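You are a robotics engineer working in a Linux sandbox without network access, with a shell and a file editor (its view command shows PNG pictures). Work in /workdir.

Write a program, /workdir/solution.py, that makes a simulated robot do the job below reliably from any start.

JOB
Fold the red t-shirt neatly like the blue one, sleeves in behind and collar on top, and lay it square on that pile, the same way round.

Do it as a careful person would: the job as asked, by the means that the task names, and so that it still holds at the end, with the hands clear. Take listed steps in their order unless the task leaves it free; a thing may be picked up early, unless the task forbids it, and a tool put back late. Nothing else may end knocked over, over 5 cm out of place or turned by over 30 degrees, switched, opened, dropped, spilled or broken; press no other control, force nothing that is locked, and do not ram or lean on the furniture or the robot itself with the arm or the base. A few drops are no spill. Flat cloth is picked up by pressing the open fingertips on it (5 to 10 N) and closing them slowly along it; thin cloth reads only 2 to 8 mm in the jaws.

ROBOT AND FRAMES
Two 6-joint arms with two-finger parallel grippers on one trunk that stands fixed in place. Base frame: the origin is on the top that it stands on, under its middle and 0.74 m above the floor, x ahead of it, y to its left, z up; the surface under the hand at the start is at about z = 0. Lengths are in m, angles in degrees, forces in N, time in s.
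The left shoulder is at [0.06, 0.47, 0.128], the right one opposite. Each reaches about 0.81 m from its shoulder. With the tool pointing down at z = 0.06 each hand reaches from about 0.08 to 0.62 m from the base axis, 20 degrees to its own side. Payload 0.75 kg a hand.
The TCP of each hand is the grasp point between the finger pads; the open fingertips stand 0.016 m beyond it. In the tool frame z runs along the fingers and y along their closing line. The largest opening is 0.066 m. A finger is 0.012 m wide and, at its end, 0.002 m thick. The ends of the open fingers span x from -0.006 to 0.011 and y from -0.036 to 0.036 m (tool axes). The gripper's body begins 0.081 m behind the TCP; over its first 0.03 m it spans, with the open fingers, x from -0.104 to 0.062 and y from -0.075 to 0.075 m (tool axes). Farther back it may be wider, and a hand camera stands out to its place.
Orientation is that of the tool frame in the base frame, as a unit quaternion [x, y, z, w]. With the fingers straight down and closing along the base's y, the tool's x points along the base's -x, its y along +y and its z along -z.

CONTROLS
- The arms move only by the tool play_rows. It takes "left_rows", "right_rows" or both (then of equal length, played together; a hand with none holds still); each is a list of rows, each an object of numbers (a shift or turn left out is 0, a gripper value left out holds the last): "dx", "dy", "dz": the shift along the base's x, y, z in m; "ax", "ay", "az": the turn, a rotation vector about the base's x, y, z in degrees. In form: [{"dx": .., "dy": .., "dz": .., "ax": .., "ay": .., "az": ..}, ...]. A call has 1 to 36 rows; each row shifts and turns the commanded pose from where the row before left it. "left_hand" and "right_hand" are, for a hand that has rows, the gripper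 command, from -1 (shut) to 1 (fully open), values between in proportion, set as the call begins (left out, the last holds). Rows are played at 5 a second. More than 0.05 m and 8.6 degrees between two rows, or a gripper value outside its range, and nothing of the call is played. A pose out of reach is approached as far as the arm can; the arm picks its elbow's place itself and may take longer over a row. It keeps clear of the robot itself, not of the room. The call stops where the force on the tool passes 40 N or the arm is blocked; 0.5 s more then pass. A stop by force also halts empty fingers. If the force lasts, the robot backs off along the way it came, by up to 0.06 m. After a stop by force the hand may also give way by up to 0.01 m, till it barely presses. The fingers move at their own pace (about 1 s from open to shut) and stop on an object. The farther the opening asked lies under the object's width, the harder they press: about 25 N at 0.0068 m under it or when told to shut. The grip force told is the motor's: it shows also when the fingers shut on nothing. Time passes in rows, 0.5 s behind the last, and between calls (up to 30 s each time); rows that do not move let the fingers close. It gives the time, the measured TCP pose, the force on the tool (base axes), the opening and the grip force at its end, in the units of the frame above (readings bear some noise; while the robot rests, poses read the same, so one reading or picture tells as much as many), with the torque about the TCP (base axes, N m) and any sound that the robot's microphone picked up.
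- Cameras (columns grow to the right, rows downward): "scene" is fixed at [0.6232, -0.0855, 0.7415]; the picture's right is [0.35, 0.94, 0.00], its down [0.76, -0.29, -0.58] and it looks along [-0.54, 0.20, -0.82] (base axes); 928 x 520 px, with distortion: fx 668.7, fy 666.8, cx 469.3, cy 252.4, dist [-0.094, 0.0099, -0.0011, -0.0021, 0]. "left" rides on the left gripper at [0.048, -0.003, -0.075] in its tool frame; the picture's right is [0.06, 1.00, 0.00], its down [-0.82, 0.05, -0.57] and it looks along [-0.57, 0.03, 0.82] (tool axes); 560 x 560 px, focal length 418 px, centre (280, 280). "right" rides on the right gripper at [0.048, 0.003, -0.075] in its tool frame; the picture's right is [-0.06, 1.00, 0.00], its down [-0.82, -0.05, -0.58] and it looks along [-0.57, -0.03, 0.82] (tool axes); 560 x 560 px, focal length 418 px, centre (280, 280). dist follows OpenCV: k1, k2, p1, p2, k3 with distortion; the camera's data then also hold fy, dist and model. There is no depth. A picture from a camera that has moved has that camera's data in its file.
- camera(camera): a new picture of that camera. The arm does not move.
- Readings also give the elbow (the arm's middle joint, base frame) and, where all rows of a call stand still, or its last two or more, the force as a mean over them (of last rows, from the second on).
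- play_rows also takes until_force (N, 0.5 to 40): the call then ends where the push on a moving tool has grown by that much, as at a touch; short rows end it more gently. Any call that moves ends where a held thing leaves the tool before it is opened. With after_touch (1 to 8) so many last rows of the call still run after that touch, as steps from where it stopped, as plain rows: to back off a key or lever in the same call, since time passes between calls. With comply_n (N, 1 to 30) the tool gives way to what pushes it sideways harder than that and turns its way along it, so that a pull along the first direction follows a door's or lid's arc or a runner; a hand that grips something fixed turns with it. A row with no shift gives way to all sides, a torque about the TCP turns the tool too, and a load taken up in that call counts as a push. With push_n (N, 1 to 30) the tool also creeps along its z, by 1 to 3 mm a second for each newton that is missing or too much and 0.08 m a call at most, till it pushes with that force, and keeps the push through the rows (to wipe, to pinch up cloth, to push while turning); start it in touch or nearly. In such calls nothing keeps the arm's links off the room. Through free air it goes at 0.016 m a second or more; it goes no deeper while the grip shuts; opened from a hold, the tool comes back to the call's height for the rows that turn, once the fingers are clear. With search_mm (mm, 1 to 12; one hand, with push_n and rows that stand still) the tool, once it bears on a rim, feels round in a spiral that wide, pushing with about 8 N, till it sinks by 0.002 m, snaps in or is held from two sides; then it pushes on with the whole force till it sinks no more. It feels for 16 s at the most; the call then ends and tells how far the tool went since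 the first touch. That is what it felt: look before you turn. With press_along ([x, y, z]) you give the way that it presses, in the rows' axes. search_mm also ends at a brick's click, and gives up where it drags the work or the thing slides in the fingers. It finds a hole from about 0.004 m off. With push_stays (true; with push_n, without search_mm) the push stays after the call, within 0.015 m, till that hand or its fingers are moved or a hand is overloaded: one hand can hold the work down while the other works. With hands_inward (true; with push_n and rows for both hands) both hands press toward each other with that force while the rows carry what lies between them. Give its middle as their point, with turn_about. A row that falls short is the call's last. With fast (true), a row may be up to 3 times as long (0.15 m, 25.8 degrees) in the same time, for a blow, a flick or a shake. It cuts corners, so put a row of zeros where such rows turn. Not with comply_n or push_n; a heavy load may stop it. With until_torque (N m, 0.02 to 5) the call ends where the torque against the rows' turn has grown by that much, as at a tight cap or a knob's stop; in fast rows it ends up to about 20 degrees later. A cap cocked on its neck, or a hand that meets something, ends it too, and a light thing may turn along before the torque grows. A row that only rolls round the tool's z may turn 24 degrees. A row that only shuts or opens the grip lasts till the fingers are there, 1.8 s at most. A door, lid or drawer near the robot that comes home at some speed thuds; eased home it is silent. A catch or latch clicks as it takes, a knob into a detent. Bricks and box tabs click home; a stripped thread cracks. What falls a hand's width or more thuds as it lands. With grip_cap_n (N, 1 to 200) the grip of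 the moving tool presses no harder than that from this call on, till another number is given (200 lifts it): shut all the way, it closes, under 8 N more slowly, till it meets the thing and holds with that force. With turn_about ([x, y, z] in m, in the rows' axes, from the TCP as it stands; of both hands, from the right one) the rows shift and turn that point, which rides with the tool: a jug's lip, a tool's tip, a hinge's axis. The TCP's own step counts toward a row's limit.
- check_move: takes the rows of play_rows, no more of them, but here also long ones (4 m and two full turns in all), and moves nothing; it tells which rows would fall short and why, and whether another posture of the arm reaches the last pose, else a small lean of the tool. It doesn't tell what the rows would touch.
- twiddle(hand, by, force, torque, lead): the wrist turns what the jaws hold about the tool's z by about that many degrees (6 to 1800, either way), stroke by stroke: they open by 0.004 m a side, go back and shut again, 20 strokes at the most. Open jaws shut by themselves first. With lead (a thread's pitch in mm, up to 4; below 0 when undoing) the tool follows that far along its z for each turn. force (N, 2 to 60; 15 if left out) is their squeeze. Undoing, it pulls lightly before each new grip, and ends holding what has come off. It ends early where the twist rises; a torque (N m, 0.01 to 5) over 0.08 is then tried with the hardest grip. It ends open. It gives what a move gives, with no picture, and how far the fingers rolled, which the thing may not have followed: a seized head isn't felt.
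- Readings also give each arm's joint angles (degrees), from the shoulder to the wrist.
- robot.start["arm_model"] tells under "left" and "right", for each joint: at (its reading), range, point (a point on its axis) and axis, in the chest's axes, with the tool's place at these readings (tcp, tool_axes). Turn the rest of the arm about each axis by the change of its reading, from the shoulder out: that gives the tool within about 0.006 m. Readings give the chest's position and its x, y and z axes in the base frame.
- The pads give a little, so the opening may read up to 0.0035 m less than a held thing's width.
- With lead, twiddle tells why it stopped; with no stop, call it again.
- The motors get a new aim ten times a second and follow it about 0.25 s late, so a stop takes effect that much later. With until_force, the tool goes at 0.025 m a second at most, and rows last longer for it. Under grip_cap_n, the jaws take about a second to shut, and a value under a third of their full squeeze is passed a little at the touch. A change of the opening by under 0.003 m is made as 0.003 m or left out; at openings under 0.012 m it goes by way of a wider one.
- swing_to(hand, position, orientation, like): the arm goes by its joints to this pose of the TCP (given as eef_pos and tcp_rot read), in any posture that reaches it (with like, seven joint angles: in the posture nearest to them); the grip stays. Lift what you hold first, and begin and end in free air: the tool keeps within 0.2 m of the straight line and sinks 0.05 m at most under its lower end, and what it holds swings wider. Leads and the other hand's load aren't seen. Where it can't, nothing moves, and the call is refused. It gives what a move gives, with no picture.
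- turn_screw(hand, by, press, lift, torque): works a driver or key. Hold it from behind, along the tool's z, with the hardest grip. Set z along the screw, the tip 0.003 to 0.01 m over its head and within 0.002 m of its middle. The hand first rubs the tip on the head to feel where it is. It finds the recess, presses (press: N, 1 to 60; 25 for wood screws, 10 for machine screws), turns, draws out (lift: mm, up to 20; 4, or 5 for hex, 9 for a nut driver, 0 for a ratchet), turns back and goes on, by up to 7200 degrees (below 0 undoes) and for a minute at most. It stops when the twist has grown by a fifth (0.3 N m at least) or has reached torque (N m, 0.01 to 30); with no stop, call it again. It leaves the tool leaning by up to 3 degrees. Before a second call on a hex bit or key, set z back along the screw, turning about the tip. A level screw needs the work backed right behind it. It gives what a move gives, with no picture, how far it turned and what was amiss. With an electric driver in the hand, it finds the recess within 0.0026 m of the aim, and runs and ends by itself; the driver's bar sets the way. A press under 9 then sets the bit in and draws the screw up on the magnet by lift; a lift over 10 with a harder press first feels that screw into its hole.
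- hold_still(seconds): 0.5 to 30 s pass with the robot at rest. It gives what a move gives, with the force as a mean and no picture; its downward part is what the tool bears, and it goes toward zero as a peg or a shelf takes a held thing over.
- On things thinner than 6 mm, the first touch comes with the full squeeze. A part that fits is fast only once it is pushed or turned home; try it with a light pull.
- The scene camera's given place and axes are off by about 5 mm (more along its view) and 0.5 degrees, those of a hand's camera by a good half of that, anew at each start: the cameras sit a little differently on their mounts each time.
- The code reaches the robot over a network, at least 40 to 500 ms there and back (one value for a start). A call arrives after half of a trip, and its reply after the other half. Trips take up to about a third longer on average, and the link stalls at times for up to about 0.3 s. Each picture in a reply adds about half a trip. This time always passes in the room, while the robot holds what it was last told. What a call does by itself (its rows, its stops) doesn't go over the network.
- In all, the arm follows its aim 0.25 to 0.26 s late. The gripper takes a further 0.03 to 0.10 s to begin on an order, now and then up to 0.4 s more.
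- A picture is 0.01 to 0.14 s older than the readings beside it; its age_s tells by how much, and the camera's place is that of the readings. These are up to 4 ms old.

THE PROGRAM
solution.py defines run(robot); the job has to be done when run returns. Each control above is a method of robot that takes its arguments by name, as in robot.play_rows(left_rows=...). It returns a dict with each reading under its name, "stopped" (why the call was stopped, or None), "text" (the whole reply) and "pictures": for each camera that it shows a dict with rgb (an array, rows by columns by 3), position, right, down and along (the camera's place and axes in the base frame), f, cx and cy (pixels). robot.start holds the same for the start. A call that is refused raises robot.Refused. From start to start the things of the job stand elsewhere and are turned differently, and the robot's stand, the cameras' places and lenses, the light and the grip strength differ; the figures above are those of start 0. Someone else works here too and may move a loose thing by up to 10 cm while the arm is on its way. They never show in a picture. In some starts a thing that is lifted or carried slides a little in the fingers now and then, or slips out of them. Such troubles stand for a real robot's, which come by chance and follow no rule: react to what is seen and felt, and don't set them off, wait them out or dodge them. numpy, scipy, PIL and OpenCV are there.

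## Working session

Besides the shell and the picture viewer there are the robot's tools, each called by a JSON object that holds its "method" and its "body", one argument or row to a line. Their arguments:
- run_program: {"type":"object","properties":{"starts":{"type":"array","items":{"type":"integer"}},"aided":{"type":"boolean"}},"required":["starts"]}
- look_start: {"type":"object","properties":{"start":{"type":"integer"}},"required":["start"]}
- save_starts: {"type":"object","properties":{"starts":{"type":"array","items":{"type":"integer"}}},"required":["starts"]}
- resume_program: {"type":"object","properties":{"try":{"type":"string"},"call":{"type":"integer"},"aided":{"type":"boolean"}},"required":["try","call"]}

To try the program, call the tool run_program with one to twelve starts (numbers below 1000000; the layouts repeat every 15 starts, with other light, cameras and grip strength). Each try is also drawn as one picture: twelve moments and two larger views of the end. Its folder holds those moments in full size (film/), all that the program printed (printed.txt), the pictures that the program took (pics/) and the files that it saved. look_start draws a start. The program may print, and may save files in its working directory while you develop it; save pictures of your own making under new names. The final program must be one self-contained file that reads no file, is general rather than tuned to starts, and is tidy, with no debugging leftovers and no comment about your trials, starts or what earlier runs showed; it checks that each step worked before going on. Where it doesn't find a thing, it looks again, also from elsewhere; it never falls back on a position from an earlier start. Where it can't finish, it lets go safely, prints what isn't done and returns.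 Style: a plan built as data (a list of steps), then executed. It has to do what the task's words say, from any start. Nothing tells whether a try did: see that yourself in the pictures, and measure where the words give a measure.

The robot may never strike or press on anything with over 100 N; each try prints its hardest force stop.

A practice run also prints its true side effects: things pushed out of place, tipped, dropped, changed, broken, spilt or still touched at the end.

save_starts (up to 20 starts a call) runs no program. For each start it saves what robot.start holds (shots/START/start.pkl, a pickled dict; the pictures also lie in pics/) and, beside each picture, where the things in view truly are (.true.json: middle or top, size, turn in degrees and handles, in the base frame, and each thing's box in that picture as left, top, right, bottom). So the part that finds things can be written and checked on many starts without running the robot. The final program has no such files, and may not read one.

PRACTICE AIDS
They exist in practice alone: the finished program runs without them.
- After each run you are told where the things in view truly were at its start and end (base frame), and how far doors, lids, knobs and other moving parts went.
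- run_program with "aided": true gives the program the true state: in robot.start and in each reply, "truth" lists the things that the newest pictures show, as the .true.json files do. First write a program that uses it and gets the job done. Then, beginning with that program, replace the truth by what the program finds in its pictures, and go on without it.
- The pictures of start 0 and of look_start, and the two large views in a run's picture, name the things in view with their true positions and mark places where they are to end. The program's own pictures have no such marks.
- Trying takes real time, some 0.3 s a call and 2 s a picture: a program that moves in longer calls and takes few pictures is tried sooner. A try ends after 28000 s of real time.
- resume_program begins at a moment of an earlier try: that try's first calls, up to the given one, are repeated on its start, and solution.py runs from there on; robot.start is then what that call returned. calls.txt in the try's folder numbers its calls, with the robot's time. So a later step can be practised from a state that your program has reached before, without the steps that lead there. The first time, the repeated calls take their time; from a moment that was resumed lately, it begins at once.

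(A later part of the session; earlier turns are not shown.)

```bash
cd /workdir && ls && wc -l src/*.py solution.py && cat src/f_job.py
```

```text
dev
final_v1.py
pics
runs
shots
solution.py
src
src_v1
src_v2
src_v3
src_v4
src_v5
src_v6
src_v7
src_v8
src_v9
start0
   148 src/a_geometry.py
   185 src/b_vision.py
   102 src/c_shape.py
   212 src/d_arms.py
    94 src/e_carry.py
   530 src/f_job.py
    65 src/g_plan.py
  1332 solution.py
  2668 total
# ---------------------------------------------------------------- the job

SLEEVE_SPAN = 0.422     # between pinches at the two sleeve ends
BODY_WIDTH = 0.29
NECK_WIDTH = 0.092
PILE_HEIGHT = 0.041
PILE_RIM = 0.004        # the rounded edge of a folded shirt, which its patch of colour leaves out
COLLAR_SHOWS = 0.52     # seam score from which a front neckline counts as seen
TOLERANCE = 0.025       # for the size and the edges of the folded shirt
OVERHANG = 0.015        # how far anything may stick out of it

# How to pinch: the jaws' opening, the way into the cloth from the edge, what the jaws should hold, and the push.
Pinch = collections.namedtuple("Pinch", "opening inward thickness push", defaults=(0 * X, 0.001, 6))


class Eyes:
    """Finds patches of colour with the hand cameras, tied together by a chart of the table's grain."""

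    def __init__(self, arms):
        self.arms = arms
        self.grain, self.cover = np.zeros((2, *TABLE.shape), np.float32)
        self.squint = collections.defaultdict(lambda: np.zeros(2))  # how far a camera looks beside its aim

    def views_of(self, target, hands):
        arms, charted = self.arms, self.cover.any()
        arms.park([hand for hand in HANDS if hand not in hands])
        poses = {hand: view_pose(hand, target - self.squint[hand, len(hands)], len(hands) == 2) for hand in hands}
        arms.play([arms.raised(hands, 0.15), poses], step=0.07, turn=16, opening=WIDE_OPEN, fast=True)
        cameras = hands if charted else (*hands, "scene")
        views = [arms.view(camera) for camera in cameras]
        chart = self.grain / np.maximum(self.cover, 1) if charted else None
        for camera, view, ties in zip(cameras, views, register(views, chart)):
            if ties >= 20:
                grain = view.grain() * (self.cover < 4)
                self.grain += grain
                self.cover += grain != 0
                if camera in HANDS:
                    arms.calibration.learn(camera, arms.read(camera), view.fix)
        for hand, view in zip(hands, views):
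            self.squint[hand, len(hands)] = np.clip(self.squint[hand, len(hands)] + view.aim() - target, -0.08, 0.08)
        return views[:len(hands)]

    def find(self, colour, z, places, hands=HANDS):
        """Looks at the places in turn, and aims anew until all of the patch has been seen."""
        for target in places:
            views = []
            for _ in range(4):
                if len(hands) == 2:
                    target = np.clip(target, (0.2, -0.3), (0.5, 0.3))
                views += self.views_of(target, hands)
                shape = Shape(views, colour, z)
                if shape.whole or not shape.found:
                    break
                hidden = shape.unseen[np.argmax(np.linalg.norm(shape.unseen - shape.middle, axis=1))]
                target = shape.middle + 0.4 * (hidden - shape.middle)
            if shape.found:
                return shape
        raise Missed(f"the {colour} shirt is not to be seen")


class Job:
    """What is known about the table, the steps that work on it and the measures that check them."""

    def __init__(self, robot):
        self.arms = Arms(robot)
        self.eyes = Eyes(self.arms)
        self.shirt = None                   # the red shape, until it is touched
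        self.bench = np.array([0.34, 0.0])  # the middle of the free part of the table
        self.meeting = None                 # the place there to which the pile is fetched
        self.room = (-0.3, 0.3)             # how far that part goes along y
        self.whereabouts = self.bench       # where the red shirt should be
        self.up = X                         # from its hem to its collar
        self.folded_side = -X               # from its middle to the first side fold
        self.lies = "as found"              # how it was last put down in spreading it
        self.face_down = False
        self.pile = self.home = None        # the pile's box now, and before it was fetched
        self.pile_top = None                # the shape of the uppermost shirt on it
        self.seat = None                    # shift and turn of the pile under the red shirt
        self.misses = 0                     # how often the present step has been begun in vain

    # ------------------------------------------------------------ looking and measuring

    def look(self, z=0.005):
        if self.shirt is None:
            self.shirt = self.eyes.find("red", z, [self.whereabouts] + [self.bench + y * Y for y in (0, -0.3, 0.3)])
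        elif self.shirt.z != z:
            self.shirt = Shape(self.shirt.views, "red", z)
        self.whereabouts = self.shirt.middle
        return self.shirt

    def look_at_pile(self, guess):
        hand = "left" if guess[1] > 0 else "right"
        places = [guess] + [np.array([0.4, y * SIDE[hand]]) for y in (0.3, 0.6, 0.1)]
        if self.seat:
            self.pile_top = top = self.eyes.find("red", PILE_HEIGHT + 0.015, places, [hand])
            box = top.squared_box(self.pile.up)
            shift, turn = self.seat
            self.pile = self.pile._replace(middle=box.middle + turned(shift, heading(box.up)), up=turned(box.up, turn))
        else:
            self.pile_top = top = self.eyes.find("blue", PILE_HEIGHT - 0.01, places, [hand])
            expect(top.whole and top.area > 0.02, "the blue shirt is partly hidden", Missed)
            box = top.tightest_box(X)
            ups = [turned(box.up, angle) for angle in (0, 90, 180, 270)]
            up = max(ups, key=lambda up: up @ self.pile.up if self.pile else top.collar(up, box.middle)[1])
            self.pile = top.box(up, PILE_RIM)
        note("pile", self.pile)

    def lane(self, y, right, left):
        """The y nearest to this one that keeps so far from the things on the right and on the left."""
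        return np.clip(y, self.room[0] + right, self.room[1] - left)

    def hem(self):
        """The middle of the hem, the way up the shirt from there, and the body's width."""
        shirt = self.look()
        for turn in (0, 20, -20, 40, -40):
            middle, down, uneven = shirt.edge(shirt.middle, turned(-self.up, turn), 0.09)
            sides = [shirt.edge(middle - down * 0.08, turned(down, angle), 0.05) for angle in (90, -90)]
            across = unit(sides[0][1] - sides[1][1])
            width = (sides[0][0] - sides[1][0]) @ across
            note("hem", middle, down, uneven, width, [side[1:] for side in sides], shirt.area)
            square = all(abs(side[1] @ down) < 0.25 for side in sides) and max(uneven, sides[0][2], sides[1][2]) < 0.02
            if square and abs(width - BODY_WIDTH) < 0.035:
                return middle + turned(down, 90) * (((sides[0][0] + sides[1][0]) / 2 - middle) @ across), -down, width
        raise Trouble("the hem does not lie straight")

    def front(self):
        """The middles of the hem and of the neckline, and the width, of the shirt that lies open, front up."""
        middle, self.up, width = self.hem()
        collar, clarity = self.shirt.collar(self.up, middle)
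        expect((self.shirt.farthest(self.up) - middle) @ self.up > 1.2 * BODY_WIDTH, "the top of the shirt is turned in")
        self.face_down = clarity < COLLAR_SHOWS
        note("clarity", clarity)
        expect(not self.face_down, "the front of the collar does not show")
        return middle, collar, width

    def lies_even(self):
        middle, collar, width = self.front()
        across, top, slack = turned(self.up, 90), self.shirt.farthest(self.up), 0.006 * self.misses
        drops = [(top - self.shirt.rim_from(middle + across * width * side, self.up)) @ self.up for side in (0.4, -0.4)]
        note("front", "skew", (collar - middle) @ across, drops)
        expect(max(drops) < 0.055 + slack and abs((collar - middle) @ across) < 0.02 + slack, "the shirt lies askew")
        expect(BODY_WIDTH - width < 0.015 + 2 * slack, "the shirt lies in folds")

    def first_fold(self):
        """The middle of the folded edge, the way across the shirt from there, and how far off the neck lies."""
        shirt, half = self.look(), self.pile.width / 2
        edge, outward, uneven = shirt.edge(shirt.tightest_box(X).middle, self.folded_side, 0.12)
        self.up = turned(outward, 90) * np.sign(turned(outward, 90) @ self.up)
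        seam, beyond, _ = shirt.edge(edge - self.up * 0.1 - outward * 0.1, -outward, 0.06)
        waist = (edge - seam) @ outward - BODY_WIDTH / 2
        neck = (edge - shirt.farthest(self.up - 0.25 * outward)) @ outward - NECK_WIDTH / 2
        note("side1", edge, outward, uneven, "waist", waist, "neck", neck, "taper", beyond @ self.up)
        expect(uneven < 0.025 and abs(beyond @ self.up) < 0.25, "the first side fold is crooked")
        expect(abs(waist - half) < 0.022, "the first side fold is too wide or too narrow")
        return edge, -outward, np.clip(neck, waist - 0.02, waist + 0.025)

    def neat(self, box, fill):
        """Checks that the folded shirt is as wide as the pile and fills its box."""
        note("neat", box.middle, heading(box.up), box[2:], "fill", self.shirt.area / box.length / box.width)
        expect(abs(box.width - self.pile.width) < TOLERANCE, "the folded shirt is not as wide as the pile")
        expect(self.shirt.area > fill * box.length * box.width, "the folded shirt is not square")
        return box

    def strip(self):
        return self.neat(self.look(0.01).tightest_box(self.up), 0.8)

    def packet(self, floor=0.0):
        shirt = self.look(floor + 0.015)
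        box = self.neat(shirt.squared_box(self.up), 0.78)
        self.up = box.up
        expect(abs(box.length - self.pile.length) < TOLERANCE, "the folded shirt is not as long as the pile")
        return box

    def room_made(self):
        middle, up, _, _ = self.packet()
        gap = self.shirt.farthest(-X)[0] - self.meeting[0] - self.pile.length / 2
        in_line = abs(middle[1] - self.meeting[1]) < 0.04 and abs(heading(up)) < 12 + 6 * self.misses
        expect(gap > 0.016 and in_line, "the shirt does not lie beyond the place for the pile")

    def pile_in_line(self):
        expect(abs(self.pile.middle[0] - self.meeting[0]) < 0.032, "the pile would run into the shirt")

    def pile_near(self):
        expect(all(abs(self.pile.middle - self.meeting) < (0.028, 0.04)), "the pile is not within reach")

    def on_pile(self):
        self.pile_top, pile = self.look(PILE_HEIGHT + 0.015), self.pile
        box = self.pile_top.squared_box(self.up)
        self.seat = turned(pile.middle - box.middle, -heading(box.up)), heading(pile.up) - heading(box.up)
        self.packet(PILE_HEIGHT)
        square = self.shirt.box(pile.up)
        beside = turned(square.middle - pile.middle, -heading(pile.up))
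        collar, clarity = self.shirt.collar(box.up, box.middle)
        note("laid", beside, heading(box.up) - heading(pile.up), square[2:], "collar", (collar - box.middle) @ turned(box.up, 90), clarity, "over", self.shirt.overhang(box))
        edges_apart = abs(beside) + abs(np.subtract(square[2:], pile[2:])) / 2
        expect(clarity > 0.8 * COLLAR_SHOWS, "the collar is not on top")
        expect(abs((collar - box.middle) @ turned(box.up, 90)) < TOLERANCE, "the collar is not in the middle")
        expect(edges_apart.max() < TOLERANCE, "the shirt is not square on the pile")
        expect(self.shirt.overhang(box) < OVERHANG, "something sticks out")
        self.pile_covered()

    def pile_covered(self):
        box = self.pile_top.squared_box(self.pile.up)
        bare = box.beyond(Shape(self.pile_top.views, "blue", PILE_HEIGHT).outline)
        note("bare", bare.min(), bare.max(), box[2:])
        expect(not bare.min() < TOLERANCE < bare.max(), "the shirt does not cover the pile")

    def pile_home(self):
        if self.home:
            note("home", self.pile.middle - self.home.middle, heading(self.pile.up) - heading(self.home.up))
            allowed = min(0.01 + 0.005 * self.misses, 0.035)
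            expect(np.linalg.norm(self.pile.middle - self.home.middle) < allowed, "the pile is not in its place")
            expect(abs(wrap(heading(self.pile.up) - heading(self.home.up))) < 25, "the pile stands askew")
        self.home = None

    # ------------------------------------------------------------ handling

    def inset(self, depth):
        """How far inside an edge to pinch: deeper after each miss."""
        return depth + 0.003 * min(self.misses, 3)

    def approach(self, shape, poses, opening):
        self.arms.hover(poses, opening)
        if self.misses < 2:
            expect(not any(shape.has_moved(self.arms.view(hand)) for hand in poses), "something has been moved", Missed)

    def take(self, grasps, pinch):
        """Pinches the shirt; a hand that has caught too little of it pinches again, farther in."""
        arms, shirt, self.shirt = self.arms, self.shirt, None
        grasps = {hand: pose + np.r_[0, 0, 0, 0, 2 * pinch.inward] for hand, pose in grasps.items()}
        self.approach(shirt, grasps, pinch.opening)
        arms.pinch(grasps, pinch.push)
        again = {hand: shifted(pose, 0.007 * pinch.inward)
                 for hand, pose in grasps.items() if not arms.holds(hand, pinch.thickness)}
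        if again and pinch.inward.any():
            arms.play([arms.moved(again)], opening=pinch.opening)
            arms.play([{hand: shifted(pose, up=0.035) for hand, pose in again.items()}])
            arms.pinch(again, pinch.push)
        if not all(map(arms.holds, grasps)):
            arms.let_go(grasps, opening=pinch.opening)
            raise Missed("a pinch caught no cloth")

    def carry(self, grasps, legs, step=0.04):
        """Takes both hands with what they have pinched along the legs' stations."""
        for leg in legs:
            self.arms.play([kept_apart(at.poses(grasps)) for at in leg], step=step, pause=2 if leg[-1].z > 0.2 else 0)
            expect(all(map(self.arms.holds, HANDS)), "the cloth slipped out")

    def slide(self, box, apart, goal, spin, opening):
        """Presses on the shirt to both sides of its middle and slides that to the goal, turned by spin."""
        parts = np.linspace(0, 1, 2 + int(abs(spin) / 25))
        places = box.middle + parts[:, None] * (goal - box.middle)
        for part, place in zip(parts[1:-1], places[1:-1]):  # its corners must not sweep the things beside it
            sweep = abs(turned(Y, -heading(box.up) - spin * part)) @ box[2:] / 2 + 0.035
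            place[1] = self.lane(place[1], sweep, sweep)
        route = [{} for _ in parts]
        for hand, arm in between_hands(apart, -apart).items():
            yaw = heading(goal + turned(arm, spin) - SHOULDER[hand][:2]) - spin
< truncated lines 287-307 >
...ing=0.04)

    def draw_out(self, spot, floor=0.0):
        hand = "left" if spot[1] + self.bench[1] > 0 else "right"
        self.arms.park([other for other in HANDS if other != hand])
        self.take({hand: pinch_pose(hand, spot, heading(spot - SHOULDER[hand][:2]), floor=floor)}, Pinch(0.032))
        self.trail(hand)

    def free_hands(self):
        """Lays down what the hands still hold and lifts them."""
        holding = sorted(filter(self.arms.holds, HANDS), key=lambda hand: -SIDE[hand] * self.bench[1])[:1]
        others = [hand for hand in HANDS if hand not in holding]
        self.arms.play([self.arms.moved(others)], opening=WIDE_OPEN)
        self.arms.play([self.arms.raised(others, 0.15)])
        for hand in holding:
            self.trail(hand)

    def push_pile(self, goals, up):
        """Slides the pile by its lowest shirt toward the first of the goals for which a hand gets behind it."""
        run_up = 0.022 + 0.003 * self.misses
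        routes = [route for route in (pushing_route(self.pile, goal, up, run_up) for goal in goals) if len(route) > 1]
        expect(routes, "no hand gets behind the pile")
        route = routes[0]
        (hand, start), = route[0].items()
        back = unit((start - route[-1][hand])[:2])
        self.arms.park([other for other in HANDS if other != hand])
        with contextlib.suppress(Trouble):
            self.approach(self.pile_top, route[0], WIDE_OPEN)
            self.arms.skim(route, 0.011)
        reached = self.pile.middle + (self.arms.pose(hand) - start)[:2] + back * run_up
        self.arms.play([self.arms.moved([hand], back * 0.02, 0.012), self.arms.moved([hand], back * 0.03, 0.1)])
        self.look_at_pile(reached)

    # ------------------------------------------------------------ steps

    def survey(self):
        first = [self.arms.view(camera, picture) for camera, picture in self.arms.robot.start["pictures"].items()]
        red = max((Shape([view], "red", 0.02) for view in first), key=lambda shape: shape.area)
        self.shirt, self.whereabouts = None, red.middle if red.found else self.bench
        views = self.look().views
        blue = max((Shape([view], "blue", PILE_HEIGHT) for view in views), key=lambda shape: shape.area)
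        self.look_at_pile(blue.middle if blue.found else self.bench + Y * (0.4 if self.misses % 2 else -0.4))
        wood, cloth, seen = np.any([view.from_above(("wood", "red", "clear")) for view in views + self.pile_top.views], 0)
        taken = seen & ~(wood | cloth) | (seen.mean(0) < 0.25)
        things = TABLE.xy[morph(taken, cv2.MORPH_OPEN, 4) & (abs(TABLE.xy[..., 0] - 0.36) < 0.17)][:, 1]
        y = self.shirt.middle[1]
        self.room = things[things < y - 0.1].max(initial=-0.6), things[things > y + 0.1].min(initial=0.6)
        self.bench = np.array([0.34, self.lane(-0.05 if self.room[0] < -0.26 else 0.05, 0.25, 0.255)])
        self.meeting = np.array([0.295, self.lane(np.sign(self.pile.middle[1]) * 0.1, 0.18, 0.24)])

    def room_to_work(self):
        note("room", self.room, self.bench)
        expect(self.room[1] - self.room[0] > SLEEVE_SPAN, "there is no room to spread the shirt")

    def clear_bench(self):
        """After a setback: takes the shirt off the fetched pile and pushes that back."""
        if self.home:
            self.seat = None
            shirt = self.look(PILE_HEIGHT)
            cells = TABLE.xy[morph(shirt.mask, cv2.MORPH_ERODE, 6)]
            beyond = self.pile.beyond(cells)
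            if beyond.min() < 0:
                self.draw_out(cells[beyond.argmin()], PILE_HEIGHT)
            self.look_at_pile(self.pile.middle)
            self.shirt = None
            self.return_pile()

    def stretch_out(self, spots, span, away=False):
        """Lifts the shirt by two spots, draws them so far apart and lays it out, toward the robot or away from it."""
        spin, y = spin_to(spots, X), self.lane(self.bench[1], 0.25, 0.28)
        if away:
            path = (0.3, 0.32, 30), (0.25, 0.31, 30), (0.27, 0.266, 30), (0.43, 0.106, 30), (0.51, 0.045, 8)
        else:
            path = (0.45, 0.32, 30), (0.5, 0.31, 30), (0.48, 0.266, 30), (0.28, 0.066, 30), (0.21, 0.016, 30)
        spans = max(0.29, span_of(spots) - 0.01), span, span - 0.003, span - 0.003, span - (0.015 if away else 0.003)
        stations = [Station((x, y), z, spin, span=wide, inward=lean) for (x, z, lean), wide in zip(path, spans)]
        legs = [Station(sum(spots.values()) / 2, 0.11, inward=24)] + stations[:2], stations[2:]
        grasps = choose_grasps(spots, legs, 24)
        self.take(grasps, Pinch(0.045))
        self.carry(grasps, legs)
        self.arms.let_go(HANDS, opening=0.04)
        self.whereabouts, self.up, self.face_down = np.array([0.38 if away else 0.34, y]), X if away else -X, not away

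    def spread(self):
        """Stretches the shirt between the sleeve ends that stick out, or else works toward them tip by tip."""
        shirt = self.look(0.008)
        rim = shirt.outline
        if self.lies == "as found":
            lines = rim[:, None] - rim
            breadth = np.linalg.norm(lines, axis=2) + 0.15 * lines[..., 1]
            tips = rim[list(np.unravel_index(breadth.argmax(), breadth.shape))]
        else:
            reach = np.min([np.linalg.norm(rim - SHOULDER[hand][:2], axis=1) for hand in HANDS], axis=0)
            far = rim[np.argmax(rim[:, 0] - 5 * np.maximum(reach - 0.69, 0))]
            tips = far, shirt.farthest_from(far)
        first, second = (shirt.inside_tip(tip, self.inset(0.017 if self.lies == "as found" else 0.009)) for tip in tips)
        spots = between_hands(first, second)
        span = span_of(spots)
        note("tips", self.lies, span, shirt.area)
        if self.lies == "as found":
            self.stretch_out(spots, SLEEVE_SPAN, away=True)
            self.lies = "anyhow"
        elif self.lies == "stretched" and shirt.area > 0.062:
            self.stretch_out(spots, SLEEVE_SPAN)
        elif self.lies == "drawn by a tip" and span > 0.36:
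            self.stretch_out(spots, min(span + 0.03, max(span, SLEEVE_SPAN)))
            self.lies = "stretched"
        else:
            self.draw_out(first)
            self.lies = "drawn out" if self.lies == "anyhow" else "drawn by a tip"

    def lay_flat(self):
        """Hangs the shirt from its hem corners and lays it out, turned over if it lies face down."""
        middle, up, _ = self.hem()
        self.lies = "anyhow"
        y, across = self.bench[1], turned(up, 90)
        corners = (self.shirt.rim_from(middle + up * 0.016, side) - up * 0.016 - side * 0.015 for side in (across, -across))
        spots = between_hands(*(corner + up * self.inset(0.016) for corner in corners))
        spin, span = spin_to(spots, X), span_of(spots) - 0.002
        back = np.sign(up[0]) * (-1 if self.face_down else 1)
        lift = [Station(middle + up * 0.03, 0.065), Station((0.345 - np.sign(up[0]) * 0.015, y), 0.255, span=span)]
        lift += [Station((0.345 + back * out, y), 0.385, spin, span=span) for out in (0.11, 0.205)]
        tilt = X * (30 * max(back, 0) if self.face_down else -20 * back)
        lay = [Station((0.345 + back * out, y), z, spin, part * tilt, span)
               for out, z, part in ((0.172, 0.348, 0), (-0.13, 0.055, 0.7), (-0.187, 0.008, 1))]
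        grasps = choose_grasps(spots, [lift, lay], 12)
        self.take(grasps, Pinch(0.048, up, 0.0023))
        self.carry(grasps, [lift, lay])
        self.arms.let_go(HANDS, -back * X)
        self.up, self.face_down, self.whereabouts = back * X, False, self.bench

    def fold_first_side(self):
        """Hangs the shirt from one fold line, turns it crosswise and lays it face down with that side on top."""
        middle, collar, width = self.front()
        up = unit(collar - middle)
        hands = HANDS if self.bench[1] > 0 else HANDS[::-1]
        side = turned(up, -90 * SIDE[hands[0]] * np.sign(up[0]))
        inside = (middle + collar) / 2 + side * (self.pile.width / 2)
        high, low = (self.shirt.rim_from(inside - side * gathered, end) - end * self.inset(0.026)
                     for end, gathered in ((up, 0.003), (-up, (BODY_WIDTH - width) / 2)))
        spots = dict(zip(hands, (high, low)))
        spin = spin_to(spots, X)
        ahead = -X * np.sign(turned(side, spin)[0])
        start, centre = (low + high) / 2, np.array([0.35, self.lane(0.02 * SIDE[hands[0]], 0.22, 0.27)])
        top, end = centre - ahead * 0.205, centre + ahead * 0.155
        lift = [Station(start - side * 0.02, 0.065), Station((start + centre * X) / 2, 0.285),
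                Station(centre * (1, 0.5), 0.38, spin * 0.3), Station(centre, 0.38, spin * 0.65),
                Station(centre - ahead * 0.11, 0.38, spin), Station(top, 0.372, spin)]
        lay = [Station(top + ahead * 0.01, 0.32, spin), Station(top + ahead * 0.065, 0.235, spin),
               Station(end - ahead * 0.06, 0.055, spin, -15 * ahead), Station(end - ahead * 0.01, 0.009, spin, -30 * ahead)]
        legs = [[at._replace(span=span_of(spots) + 0.013) for at in leg] for leg in (lift, lay)]
        grasps = choose_grasps(spots, legs, 0)
        self.take(grasps, Pinch(0.05))
        self.carry(grasps, legs)
        self.arms.let_go(HANDS, ahead * 0.7)
        self.up, self.folded_side, self.whereabouts = turned(up, spin), ahead, centre

    def fold_second_side(self):
        """Folds the other side over by its hem corner and the end of its sleeve."""
        edge, out, neck = self.first_fold()
        tips = (self.shirt.farthest(out + lean * self.up) for lean in (-1, 0.4))
        corner, cuff = (self.shirt.inside_tip(tip, self.inset(0.018)) for tip in tips)
        hinge = edge @ out + self.pile.width + 0.6 * (neck - self.pile.width / 2) + 0.0105
        flap = max(corner @ out - hinge + 0.012, 0.04)  # a narrower one would spring open
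        legs = arch(between_hands(corner - 2 * out * flap, cuff - 2 * out * (cuff @ out - hinge)), 0.006)
        grasps = choose_grasps(between_hands(corner, cuff), legs, 6, -out)
        self.take(grasps, Pinch(0.036, -out))
        self.carry(grasps, legs, step=0.032)
        self.arms.let_go(HANDS, -out)
        self.whereabouts = edge + out * neck

    def turn_lengthwise(self):
        """Turns the strip on the table till its collar points to the robot."""
        box = self.strip()
        self.up, goal = box.up, np.array([0.32, self.lane(0.0, 0.18, 0.23)])
        self.slide(box, box.up * (box.length / 2 - 0.05), goal, wrap(180 - heading(box.up)), WIDE_OPEN)

    def spots_at_end(self, box, end, depth, inset):
        """Two spots so deep inside one end of the folded shirt and so far from its sides."""
        inside = box.middle + end * (box.length / 2 - 0.06)
        left, right = (self.shirt.edge(inside, turned(end, angle), 0.03)[0] for angle in (90, -90))
        half = turned(end, 90) * max(np.linalg.norm(left - right) / 2 - inset, 0.056)
        pair = [(left + right) / 2 + side for side in (half, -half)]
        out = np.mean([(self.shirt.rim_from(spot, end) - spot) @ end for spot in pair]) - self.inset(depth)
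        return between_hands(*(spot + end * out for spot in pair))

    def fold_across(self):
        """Folds the shoulders over on to the hem, which swings a little aside as they are pinched."""
        middle, down, length, _ = box = self.strip()
        spots = self.spots_at_end(box, down, 0.018, 0.022)
        hem = sum(self.spots_at_end(box, -down, 0.032, 0.03).values()) / 2
        goals = {hand: hem + SIDE[hand] * (spots["left"] - spots["right"]) / 2 for hand in HANDS}
        grasps, before = choose_grasps(spots, arch(goals, 0.012), 0, -down), self.arms.view("scene")
        grasps = {hand: swivelled(hand, pose, VAR.get("asym", 0) * hem * Y, 0) for hand, pose in grasps.items()}
        self.take(grasps, Pinch(0.046, -down, 0.0027))
        aside = np.clip(before.drift(self.arms.view("scene"), hem) * Y, -0.018, 0.018)
        note("aside", aside[1])
        self.carry(grasps, arch({hand: goal + aside for hand, goal in goals.items()}, 0.012, twist=VAR.get("toe", 7)), step=0.032)
        self.arms.let_go(HANDS, -down, splay=VAR.get("splay", 0.2))
        self.up, self.whereabouts = -down, middle - down * length / 4

    def slide_aside(self):
        """Slides the folded shirt beyond the place where the pile is to stand."""
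        box = self.packet()
        goal = self.meeting + X * (self.pile.length / 2 + 0.051 + box.length / 2)
        self.slide(box, 0.05 * turned(box.up, 90), goal, -heading(box.up), 0.02)

    def line_up_pile(self):
        """Brings the pile so near the robot that it will pass the folded shirt."""
        before = self.pile
        self.look_at_pile(before.middle)
        put_elsewhere = np.linalg.norm(self.pile.middle - before.middle) > 0.03
        self.home = self.home or (self.pile if put_elsewhere else before)
        beside = np.sign(self.pile.middle[1] - self.meeting[1]) * (self.pile.width + 0.027)
        self.push_pile([self.meeting + (0.01, beside)], X)

    def fetch_pile(self):
        self.push_pile([self.meeting], X)

    def lay_on_pile(self):
        """Lifts the folded edge and draws the shirt up on to the pile by it."""
        self.shirt = None
        box, pile = self.packet(), self.pile
        spots = self.spots_at_end(box, -box.up, 0.011, 0.024)
        start, spin = sum(spots.values()) / 2, spin_to(spots, pile.up)
        creep = 0.014 * (self.home.middle - pile.middle)  # of the shirt on the pile while that is pushed home
        end = pile.middle - creep - pile.up * (box.length / 2 - 0.027)
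        top = 0.6 * start + 0.4 * end
        path = [(start - pile.up * 0.005, -0.01, 0, 0), (start - pile.up * 0.02, 0.025, 0.3, 5),
                (top, 0.09, 1, 20), (top, 0.09, 1, 20),
                (end + pile.up * 0.08, 0.08, 1, 20), (end + pile.up * 0.04, 0.045, 1, 20), (end, 0.015, 1, 20)]
        legs = [[Station(place, PILE_HEIGHT + z, part * spin, tilt * pile.up, span_of(spots) - 0.002, None)]
                for place, z, part, tilt in path]
        grasps = choose_grasps(spots, legs, 0)
        self.take(grasps, Pinch(0.04, box.up, 0.0035, 8))
        self.carry(grasps, legs, step=0.02)
        self.arms.let_go(HANDS, -pile.up, opening=0.025)
        self.up, self.whereabouts = pile.up, pile.middle

    def return_pile(self):
        """Pushes the pile out into line with its place and then home; on a long way it halts short, to aim anew."""
        home, here = self.home.middle, self.pile.middle
        out, along = home - here
        goals = [here + (out + 0.008) * X] if out > 0.025 else []
        goals.append(home + (0.008, -0.12 * np.sign(along)) if abs(along) > 0.2 else home)
        if out > 0.035:
            goals.append(np.array([home[0], self.meeting[1]]))
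        with contextlib.suppress(Trouble):
            self.push_pile(goals, self.home.up)

    def inspect(self):
        self.look_at_pile(self.pile.middle)
```

```bash
cd /workdir && cat src/g_plan.py src/e_carry.py
```

```text
# ---------------------------------------------------------------- the plan
# A step whose check fails is done again up to "repeats" times; any other setback
# leads back to clearing the bench and spreading the shirt anew.

Step = collections.namedtuple("Step", "goal action check repeats")
PLAN = [
    Step("find the shirt and the pile", Job.survey, Job.room_to_work, 3),
    Step("clear the bench", Job.clear_bench, Job.pile_home, 8),
    Step("spread the shirt", Job.spread, Job.hem, 0),
    Step("lay it flat, front up", Job.lay_flat, Job.lies_even, 4),
    Step("fold one side and sleeve behind", Job.fold_first_side, Job.first_fold, 0),
    Step("fold the other side and sleeve behind", Job.fold_second_side, Job.strip, 0),
    Step("turn the shirt lengthwise", Job.turn_lengthwise, Job.strip, 0),
    Step("fold it in half, collar on top", Job.fold_across, Job.packet, 0),
    Step("make room for the pile", Job.slide_aside, Job.room_made, 2),
    Step("line the pile up", Job.line_up_pile, Job.pile_in_line, 4),
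    Step("slide the pile to where both hands reach it", Job.fetch_pile, Job.pile_near, 5),
    Step("lay the shirt square on the pile", Job.lay_on_pile, Job.on_pile, 0),
    Step("slide the pile back to its place", Job.return_pile, Job.pile_home, 8),
    Step("see that the shirt has stayed square on it", Job.inspect, Job.pile_covered, 0),
]
RESTART, RETURN = 1, len(PLAN) - 2
MOST_MISSES = 6
PATIENCE = 2400  # s of the robot's time after which the job is not begun anew


def attempt(job, step, setbacks):
    """Does a step until its check passes; gives the last setback if it never does."""
    job.misses = 0
    while True:
        acted = False
        note(TAG.__setitem__(0, step.action.__name__.replace("_", "")) or "begin")
        try:
            step.action(job)
            acted = True
            step.check(job)
            return None
        except setbacks as setback:
            note("SETBACK", setback, "")
            with contextlib.suppress(*setbacks):
                job.free_hands()
            job.misses += 1
            harmless = isinstance(setback, Missed) and not acted
            if job.misses > (MOST_MISSES if harmless else step.repeats * acted):
                job.lies = job.lies if acted else "anyhow"
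                return setback


def run(robot):
    job, done = Job(robot), 0
    setbacks = (Trouble, robot.Refused)
    while done < len(PLAN):
        setback = attempt(job, PLAN[done], setbacks)
        if setback is None:
            done += 1
        elif RESTART < done < RETURN and job.arms.reading["t"] < PATIENCE:
            done = RESTART
        else:
            if job.home and done < RETURN:
                attempt(job, PLAN[RETURN], setbacks)
            undone = [step for step in PLAN[done:] if job.home or step is not PLAN[RETURN]]
            print(f"Stopped, as {setback}. Not done: " + "; ".join(step.goal for step in undone) + ".")
            break
    with contextlib.suppress(*setbacks):
        job.arms.park(HANDS)
# ---------------------------------------------------------------- carrying with two hands

class Station(collections.namedtuple("Station", "middle z spin tilt span inward", defaults=(0, 0 * X, None, 10))):
    """Where two hands hold the line between their pinches; with no inward, they lean as at the pinch."""

    def poses(self, grasps):
        line = (grasps["left"] - grasps["right"])[:2]
        along, span = turned(unit(line), self.spin), self.span or np.linalg.norm(line) - 0.003
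        poses = {}
        for hand, grasp in grasps.items():
            lean = turned(grasp[4:], self.spin) if self.inward is None else -SIDE[hand] * along * self.inward
            poses[hand] = np.r_[self.middle + SIDE[hand] * along * span / 2, self.z, grasp[3] + self.spin, self.tilt + lean]
        return poses


class Swing(collections.namedtuple("Swing", "goals angle z tilt twist")):
    """Where two pinches are when they have gone so far along an arch, which stands at height z, to their goals.

    The fingers tilt back as far as the reach allows; the twist spreads the cloth that trails behind them.
    """

    def poses(self, grasps):
        back, up = way(self.angle)
        poses = {}
        for hand, grasp in grasps.items():
            half = (self.goals[hand] - grasp[:2]) / 2
            upright = shifted(grasp, half * (1 - back), self.z + 0.75 * up * np.linalg.norm(half))
            for tilt in range(self.tilt, -15, -1):
                poses[hand] = swivelled(hand, upright, -unit(half) * tilt, -SIDE[hand] * unit(half)[0] * self.twist)
                if strain(hand, poses[hand]) < 1:
                    break
        return poses


def arch(goals, thickness, twist=0):
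    """The legs that take two pinches up and over to their goals, on top of cloth so thick."""
    return [[Swing(goals, angle, 0.004 + thickness * angle / 180, tilt, twist * tilt / 25) for angle, tilt in leg]
            for leg in (((25, 0), (50, 0), (80, 0)), ((110, 10), (135, 20), (160, 25), (180, 25)))]


def choose_grasps(spots, legs, inward, closing=None):
    """Pinches at two spots, by default across the line between them, that leave the wrists the most room."""
    along = unit(spots["left"] - spots["right"])
    closing = heading(along) + 90 if closing is None else heading(closing)
    options = []
    for yaws in itertools.product(*(yaws_for(hand, spots[hand], closing) for hand in HANDS)):
        for lean in range(inward, 46, 3):
            grasps = {hand: pinch_pose(hand, spots[hand], yaw, -SIDE[hand] * lean * (along @ way(yaw)))
                      for hand, yaw in zip(HANDS, yaws)}
            if gap_between(grasps) > 0.015:
                route = [grasps] + [at.poses(grasps) for leg in legs for at in leg]
                rolls = np.abs([[posture(hand, poses[hand])[3] for hand in HANDS] for poses in route]).max(0)
                if rolls.max() < 185:
                    options.append((rolls.sum() + 20 * np.maximum(rolls - 155, 0).sum() + 3 * lean, grasps))
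                break
    expect(options, "there is no room for both hands")
    return min(options, key=lambda option: option[0])[1]


def between_hands(a, b):
    """Two spots, each given to the hand on its side."""
    return dict(zip(HANDS, sorted((a, b), key=lambda spot: -spot[1])))


def span_of(spots):
    return np.linalg.norm(spots["left"] - spots["right"])


def spin_to(spots, up):
    """The turn that brings the line between two spots square to a direction."""
    return wrap(heading(up) + 90 - heading(spots["left"] - spots["right"]))


# ---------------------------------------------------------------- pushing with one hand

def pushing_route(box, goal, up, run_up):
    """Fingertip poses that push a box toward a goal and a heading, as far as one hand can with its fingertips leading."""
    quarter = round(heading(turned(goal - box.middle, -heading(box.up))) / 90)
    ahead, behind = turned(box.up, 90 * quarter), (box.length, box.width)[quarter % 2] / 2 + 0.008
    travel, aside = turned(goal - box.middle, -heading(ahead))
    course = turned((1, np.clip(1.15 * aside / max(travel, 0.001), -0.35, 0.35)), heading(ahead))
    spin = np.clip(wrap(heading(up) - heading(box.up)), -100 * travel, 100 * travel)

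    def stroke(hand):
        yaw = heading(ahead) if quarter % 2 else yaws_for(hand, box.middle - ahead * behind, heading(ahead) + 90)[0]
        with contextlib.suppress(Trouble):
            for part in np.linspace(0, 1, 2 + int(travel / 0.04)):
                lever = turned(course * behind + ahead * run_up * (part == 0), spin * part)
                spot = box.middle + course * travel * part - lever
                pose = pinch_pose(hand, spot, yaw + spin * part, 12 * (way(yaw) @ ahead), leeway=0)
                expect(-4 < pose[4:] @ ahead < 25, "the fingers would not meet the box low enough")
                yield {hand: pose}

    return max((list(stroke(hand)) for hand in sorted(HANDS, key=lambda hand: -SIDE[hand] * goal[1])), key=len)
```

```bash
cd /workdir && sed -n 275,315p src/f_job.py && cat src/d_arms.py
```

```text
        route = [{hand: np.r_[place, here[3], 0, 0]} for place in [(*here[:2], 0.3)] + places]
        self.whereabouts = np.mean(places, axis=0)[:2]
        self.arms.play(route[:2], step=0.04, pause=4)
        self.arms.play(route[2:], step=0.04)
        self.arms.let_go([hand], opening=0.04)

    def draw_out(self, spot, floor=0.0):
        hand = "left" if spot[1] + self.bench[1] > 0 else "right"
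        self.arms.park([other for other in HANDS if other != hand])
        self.take({hand: pinch_pose(hand, spot, heading(spot - SHOULDER[hand][:2]), floor=floor)}, Pinch(0.032))
        self.trail(hand)

    def free_hands(self):
        """Lays down what the hands still hold and lifts them."""
        holding = sorted(filter(self.arms.holds, HANDS), key=lambda hand: -SIDE[hand] * self.bench[1])[:1]
        others = [hand for hand in HANDS if hand not in holding]
        self.arms.play([self.arms.moved(others)], opening=WIDE_OPEN)
        self.arms.play([self.arms.raised(others, 0.15)])
        for hand in holding:
            self.trail(hand)

    def push_pile(self, goals, up):
        """Slides the pile by its lowest shirt toward the first of the goals for which a hand gets behind it."""
        run_up = 0.022 + 0.003 * self.misses
        routes = [route for route in (pushing_route(self.pile, goal, up, run_up) for goal in goals) if len(route) > 1]
        expect(routes, "no hand gets behind the pile")
        route = routes[0]
        (hand, start), = route[0].items()
        back = unit((start - route[-1][hand])[:2])
        self.arms.park([other for other in HANDS if other != hand])
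        with contextlib.suppress(Trouble):
            self.approach(self.pile_top, route[0], WIDE_OPEN)
            self.arms.skim(route, 0.011)
        reached = self.pile.middle + (self.arms.pose(hand) - start)[:2] + back * run_up
        self.arms.play([self.arms.moved([hand], back * 0.02, 0.012), self.arms.moved([hand], back * 0.03, 0.1)])
        self.look_at_pile(reached)

    # ------------------------------------------------------------ steps

    def survey(self):
        first = [self.arms.view(camera, picture) for camera, picture in self.arms.robot.start["pictures"].items()]
# ---------------------------------------------------------------- moving

PARKED = {hand: np.array([0.33, 0.3 * SIDE[hand], 0.33, 0, 10, 0]) for hand in HANDS}


def pinch_pose(hand, spot, yaw, slant=0.0, floor=0.0, leeway=60):
    """The reachable pose, jaws level and nearest to this yaw and slant, with the fingertips on a spot."""
    options = itertools.product(range(-leeway, leeway + 1, 5), range(-45, 46, 3))
    for twist, lean in sorted(options, key=lambda option: 1.5 * option[0] ** 2 + (option[1] - slant) ** 2):
        pose = np.r_[spot, floor, yaw + twist, way(yaw + twist) * lean]
        if not (strain(hand, pose) or strain(hand, shifted(pose, up=0.05)) or meets_trunk(pose)):
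            return pose
    raise Trouble("the place is out of reach")


def yaws_for(hand, spot, closing):
    """The yaws, within the wrist's roll, at which the jaws close along that heading."""
    out = heading(spot - SHOULDER[hand][:2])
    nearest = wrap(closing + 90 - out, 180)
    return [out + roll for roll in (nearest, nearest - 180, nearest + 180) if abs(roll) < 160]


def view_pose(hand, target, both):
    """A high pose whose camera sees the target between the open fingers."""
    out = unit(target - SHOULDER[hand][:2])
    place = np.r_[SHOULDER[hand][:2] + 0.4 * out, 0.48 if both else 0.44]
    if both:
        place[1] = SIDE[hand] * max(SIDE[hand] * place[1], 0.07)
    sight = unit(np.r_[target, -0.09] - place)
    below = np.r_[SIDE[hand] * Y if both else -out, 0]
    below = unit(below - sight * (below @ sight))
    return as_pose(hand, place, Rotation.align_vectors([sight, below], [[-0.74, 0, 0.672], [-0.672, 0, -0.74]])[0])


def kept_apart(poses, gap=0.02):
    """The poses, within reach and with the wrists leant away from each other as needed."""
    poses = {hand: within_reach(hand, pose) for hand, pose in poses.items()}
    for _ in range(25):
        if len(poses) < 2 or gap_between(poses) > gap:
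            break
        across = unit(poses["left"][:2] - poses["right"][:2])
        poses = {hand: within_reach(hand, poses[hand] - np.r_[0, 0, 0, 0, 2 * SIDE[hand] * across]) for hand in HANDS}
    return poses


def subdivided(route, step, turn):
    """The route with enough poses between for the given shift and turn a row."""
    fine = route[:1]
    for start, end in zip(route, route[1:]):
        change = {hand: end[hand] - start[hand] for hand in start}
        count = int(np.ceil(max(max(np.linalg.norm(c[:3]) / step, (abs(c[3]) + np.linalg.norm(c[4:])) / turn, 1)
                                for c in change.values())))
        fine += [{hand: start[hand] + change[hand] * (k + 1) / count for hand in start} for k in range(count)]
    return fine


class Calibration:
    """How far the hands truly are from where they are read, learnt from the corrections of their cameras.

    The unknowns are, for each arm, six joint offsets and the turn and shift of the camera on
    its mount, and then the shift, turn and scale of the chart against the base frame.
    """

    ARM_DOUBT = np.r_[np.radians([1, 0.2, 0.2, 3, 2, 3, 0.2, 0.2, 0.2]), [0.002] * 3]
    CHART_DOUBT = 0.005, 0.005, 0.01, 0.005
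    NOISE = np.repeat([np.radians(0.15), 0.0007], 3)

    def __init__(self):
        self.weights = np.diag(np.r_[self.ARM_DOUBT, self.ARM_DOUBT, self.CHART_DOUBT] ** -2)
        self.evidence, self.values = np.zeros((2, len(self.weights)))

    @staticmethod
    def effects(hand, pose, on_camera):
        """How each unknown turns the hand or its camera about the TCP, and shifts it."""
        wrist, elbow, _, _ = posture(hand, pose)
        tool, tcp, up = attitude(pose).as_matrix(), on_tool(pose, TCP), np.eye(3)[2]
        level, forearm = unit(np.cross(up, wrist)), unit(wrist - elbow)
        axes = np.array([up, level, level, forearm, unit(np.cross(forearm, tool[:, 2])), tool[:, 2]])
        levers = tcp - SHOULDER[hand] - [0 * up, 0 * up, elbow, wrist, wrist, wrist]
        arm = np.c_[np.c_[axes, np.cross(axes, levers)].T, np.kron(np.eye(2), tool) * on_camera]
        chart = np.c_[np.eye(6)[:, 3:5], np.r_[up, np.cross(up, tcp)], np.r_[0 * up, tcp]]
        return np.hstack([arm * (hand == other) for other in HANDS] + [chart])

    def learn(self, hand, pose, fix):
        rows = self.effects(hand, pose, True) / self.NOISE[:, None]
        self.weights += rows.T @ rows
        self.evidence += rows.T @ (fix / self.NOISE)
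        self.values = np.linalg.solve(self.weights, self.evidence)
        note("cal", np.degrees(self.values[:6]).round(1), np.degrees(self.values[12:18]).round(1), "res", (rows @ self.values - fix / self.NOISE).round(1))

    def error(self, hand, pose, on_camera=False):
        return self.effects(hand, pose, on_camera) @ self.values

    def true_pose(self, hand, read):
        turn, shift = self.error(hand, read).reshape(2, 3)
        pose = as_pose(hand, on_tool(read, TCP) + shift, Rotation.from_rotvec(turn) * attitude(read))
        return np.r_[pose[:3], read[3] + wrap(pose[3] - read[3]), pose[4:]]

    def as_read(self, hand, pose):
        read = pose
        for _ in range(6):
            read = read + pose - self.true_pose(hand, read)
        return read


class Arms:
    """Plays routes, which are lists of {hand: pose}."""

    def __init__(self, robot):
        self.robot, self.reading = robot, robot.start
        self.shut = dict.fromkeys(HANDS, False)
        self.calibration = Calibration()

    def read(self, hand):
        return as_pose(hand, np.array(self.reading[hand + "_eef_pos"]), Rotation.from_quat(self.reading[hand + "_tcp_rot"]))

    def pose(self, hand):
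        return self.calibration.true_pose(hand, self.read(hand))

    def moved(self, hands, across=(0, 0), up=0.0):
        return {hand: shifted(self.pose(hand), across, up) for hand in hands}

    def raised(self, hands, z):
        return {hand: shifted(self.pose(hand), up=max(0, z - self.pose(hand)[2])) for hand in hands}

    def holds(self, hand, thickness=0.001):
        return self.shut[hand] and self.reading[hand + "_width"] > thickness

    def view(self, camera, picture=None):
        picture = picture or self.robot.camera(camera=camera)["pictures"][camera]
        if camera not in HANDS:
            return View(picture)
        view = View(picture, self.reading[camera + "_eef_pos"], self.reading[camera + "_width"])
        view.fix = self.calibration.error(camera, self.read(camera), on_camera=True)
        return view

    def play(self, route, step=0.045, turn=8, opening=None, pause=0, **options):
        hands = list(route[0])
        route = [kept_apart(poses, 0.01) for poses in route]
        route = [{hand: self.calibration.as_read(hand, pose) for hand, pose in poses.items()} for poses in route]
        route = [{hand: self.read(hand) for hand in hands}] + route
        route = route[:1] + [kept_apart(poses, 0.01) for poses in subdivided(route, step, turn)[1:]]
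        limit = 3 if options.get("fast") else 1
        route = subdivided(route, 0.047 * limit, 8.5 * limit) + route[-1:] * pause
        for first in range(0, len(route) - 1, 36):
            part, call = route[first:first + 37], dict(options)
            for hand in hands:
                call[hand + "_rows"] = [self.row(a[hand], b[hand]) for a, b in zip(part, part[1:])]
                if opening is not None:
                    call[hand + "_hand"], self.shut[hand] = 2 * opening / WIDE_OPEN - 1, opening == 0
            self.reading = self.robot.play_rows(**call)
            if self.reading["stopped"] and "until_force" not in options:
                raise Trouble(self.reading["stopped"])
            if any(np.linalg.norm(self.read(hand)[:3] - part[-1][hand][:3]) > 0.06 for hand in hands):
                raise Trouble("a hand did not get where it was sent")

    @staticmethod
    def row(start, end):
        shift = on_tool(end, TCP) - on_tool(start, TCP)
        turn = (attitude(end) * attitude(start).inv()).as_rotvec(degrees=True)
        return dict(zip(("dx", "dy", "dz", "ax", "ay", "az"), np.r_[shift.round(6), turn.round(3)].tolist()))

    def park(self, hands):
        hands = [hand for hand in hands if np.linalg.norm((self.pose(hand) - PARKED[hand])[:3]) > 0.05]
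        if hands:
            self.play([self.raised(hands, 0.2), {hand: PARKED[hand] for hand in hands}], step=0.07, turn=16, fast=True)

    def hover(self, grasps, opening):
        above = [{hand: shifted(pose, up=z) for hand, pose in grasps.items()} for z in (0.16, 0.06)]
        self.play([self.raised(grasps, 0.15), kept_apart(above[0])], step=0.06, turn=14, opening=opening, fast=True)
        self.play(above[1:], step=0.035)

    def press(self, grasps, push):
        """Sets the fingertips down and pushes till they bear and sink no more."""
        self.play([{hand: shifted(pose, up=0.01) for hand, pose in grasps.items()}], step=0.02)
        for _ in range(5):
            before = self.moved(grasps)
            self.play([before], pause=2, push_n=push, press_along=[0, 0, -1])
            sunk = max(before[hand][2] - self.pose(hand)[2] for hand in grasps)
            if sunk < 0.002 and min(self.reading[hand + "_force"][2] for hand in grasps) > 0.8 * push:
                break

    def rub(self, route, push):
        """Sets the fingertips down at the route's start and takes them along it with that push."""
        self.press(route[0], push)
        for poses in route[1:]:
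            poses = {hand: shifted(pose, up=self.pose(hand)[2] - pose[2]) for hand, pose in poses.items()}
            self.play([poses], step=0.012, push_n=push, press_along=[0, 0, -1])
            behind = max(np.linalg.norm((self.pose(hand) - poses[hand])[:2]) for hand in poses)
            expect(behind < 0.03, "the fingers are stuck")

    def pinch(self, grasps, push):
        self.press(grasps, push)
        self.play([self.moved(grasps)], opening=0)

    def skim(self, route, z):
        """Takes one hand's fingertips along a route just above the table, in strokes that hold the height."""
        hand, = route[0]
        strokes = route[:1] + subdivided(route[:2], 0.03, 8) + subdivided(route[1:-1:2] + route[-1:], 0.08, 15)[1:]
        for count, poses in enumerate(strokes):
            under_way = count > 3 and self.pose(hand)[2] > 0.007
            self.play([{hand: shifted(poses[hand], up=z)}], step=0.012, **({} if under_way else {"until_force": 16}))
            behind, above = np.linalg.norm((self.pose(hand) - poses[hand])[:2]), self.pose(hand)[2] - z
            expect(behind < 0.09, "the fingers are stuck")
            expect(above < 0.003 or self.reading[hand + "_force"][2] < 8, "the fingers bear on something")
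            z += 0.002 * (behind > 0.015 and above < 0)

    def let_go(self, hands, ahead=0 * X, opening=0.02, splay=0.0):
        """Opens a little and wipes the pinched ridge flat on the way out: ahead, and by splay to each hand's side."""
        self.play([self.moved(hands)], opening=opening)
        self.play([{hand: shifted(self.pose(hand), (ahead + splay * SIDE[hand] * Y) * out, up) for hand in hands}
                   for out, up in ((0.03, 0.012), (0.05, 0.08))])
```

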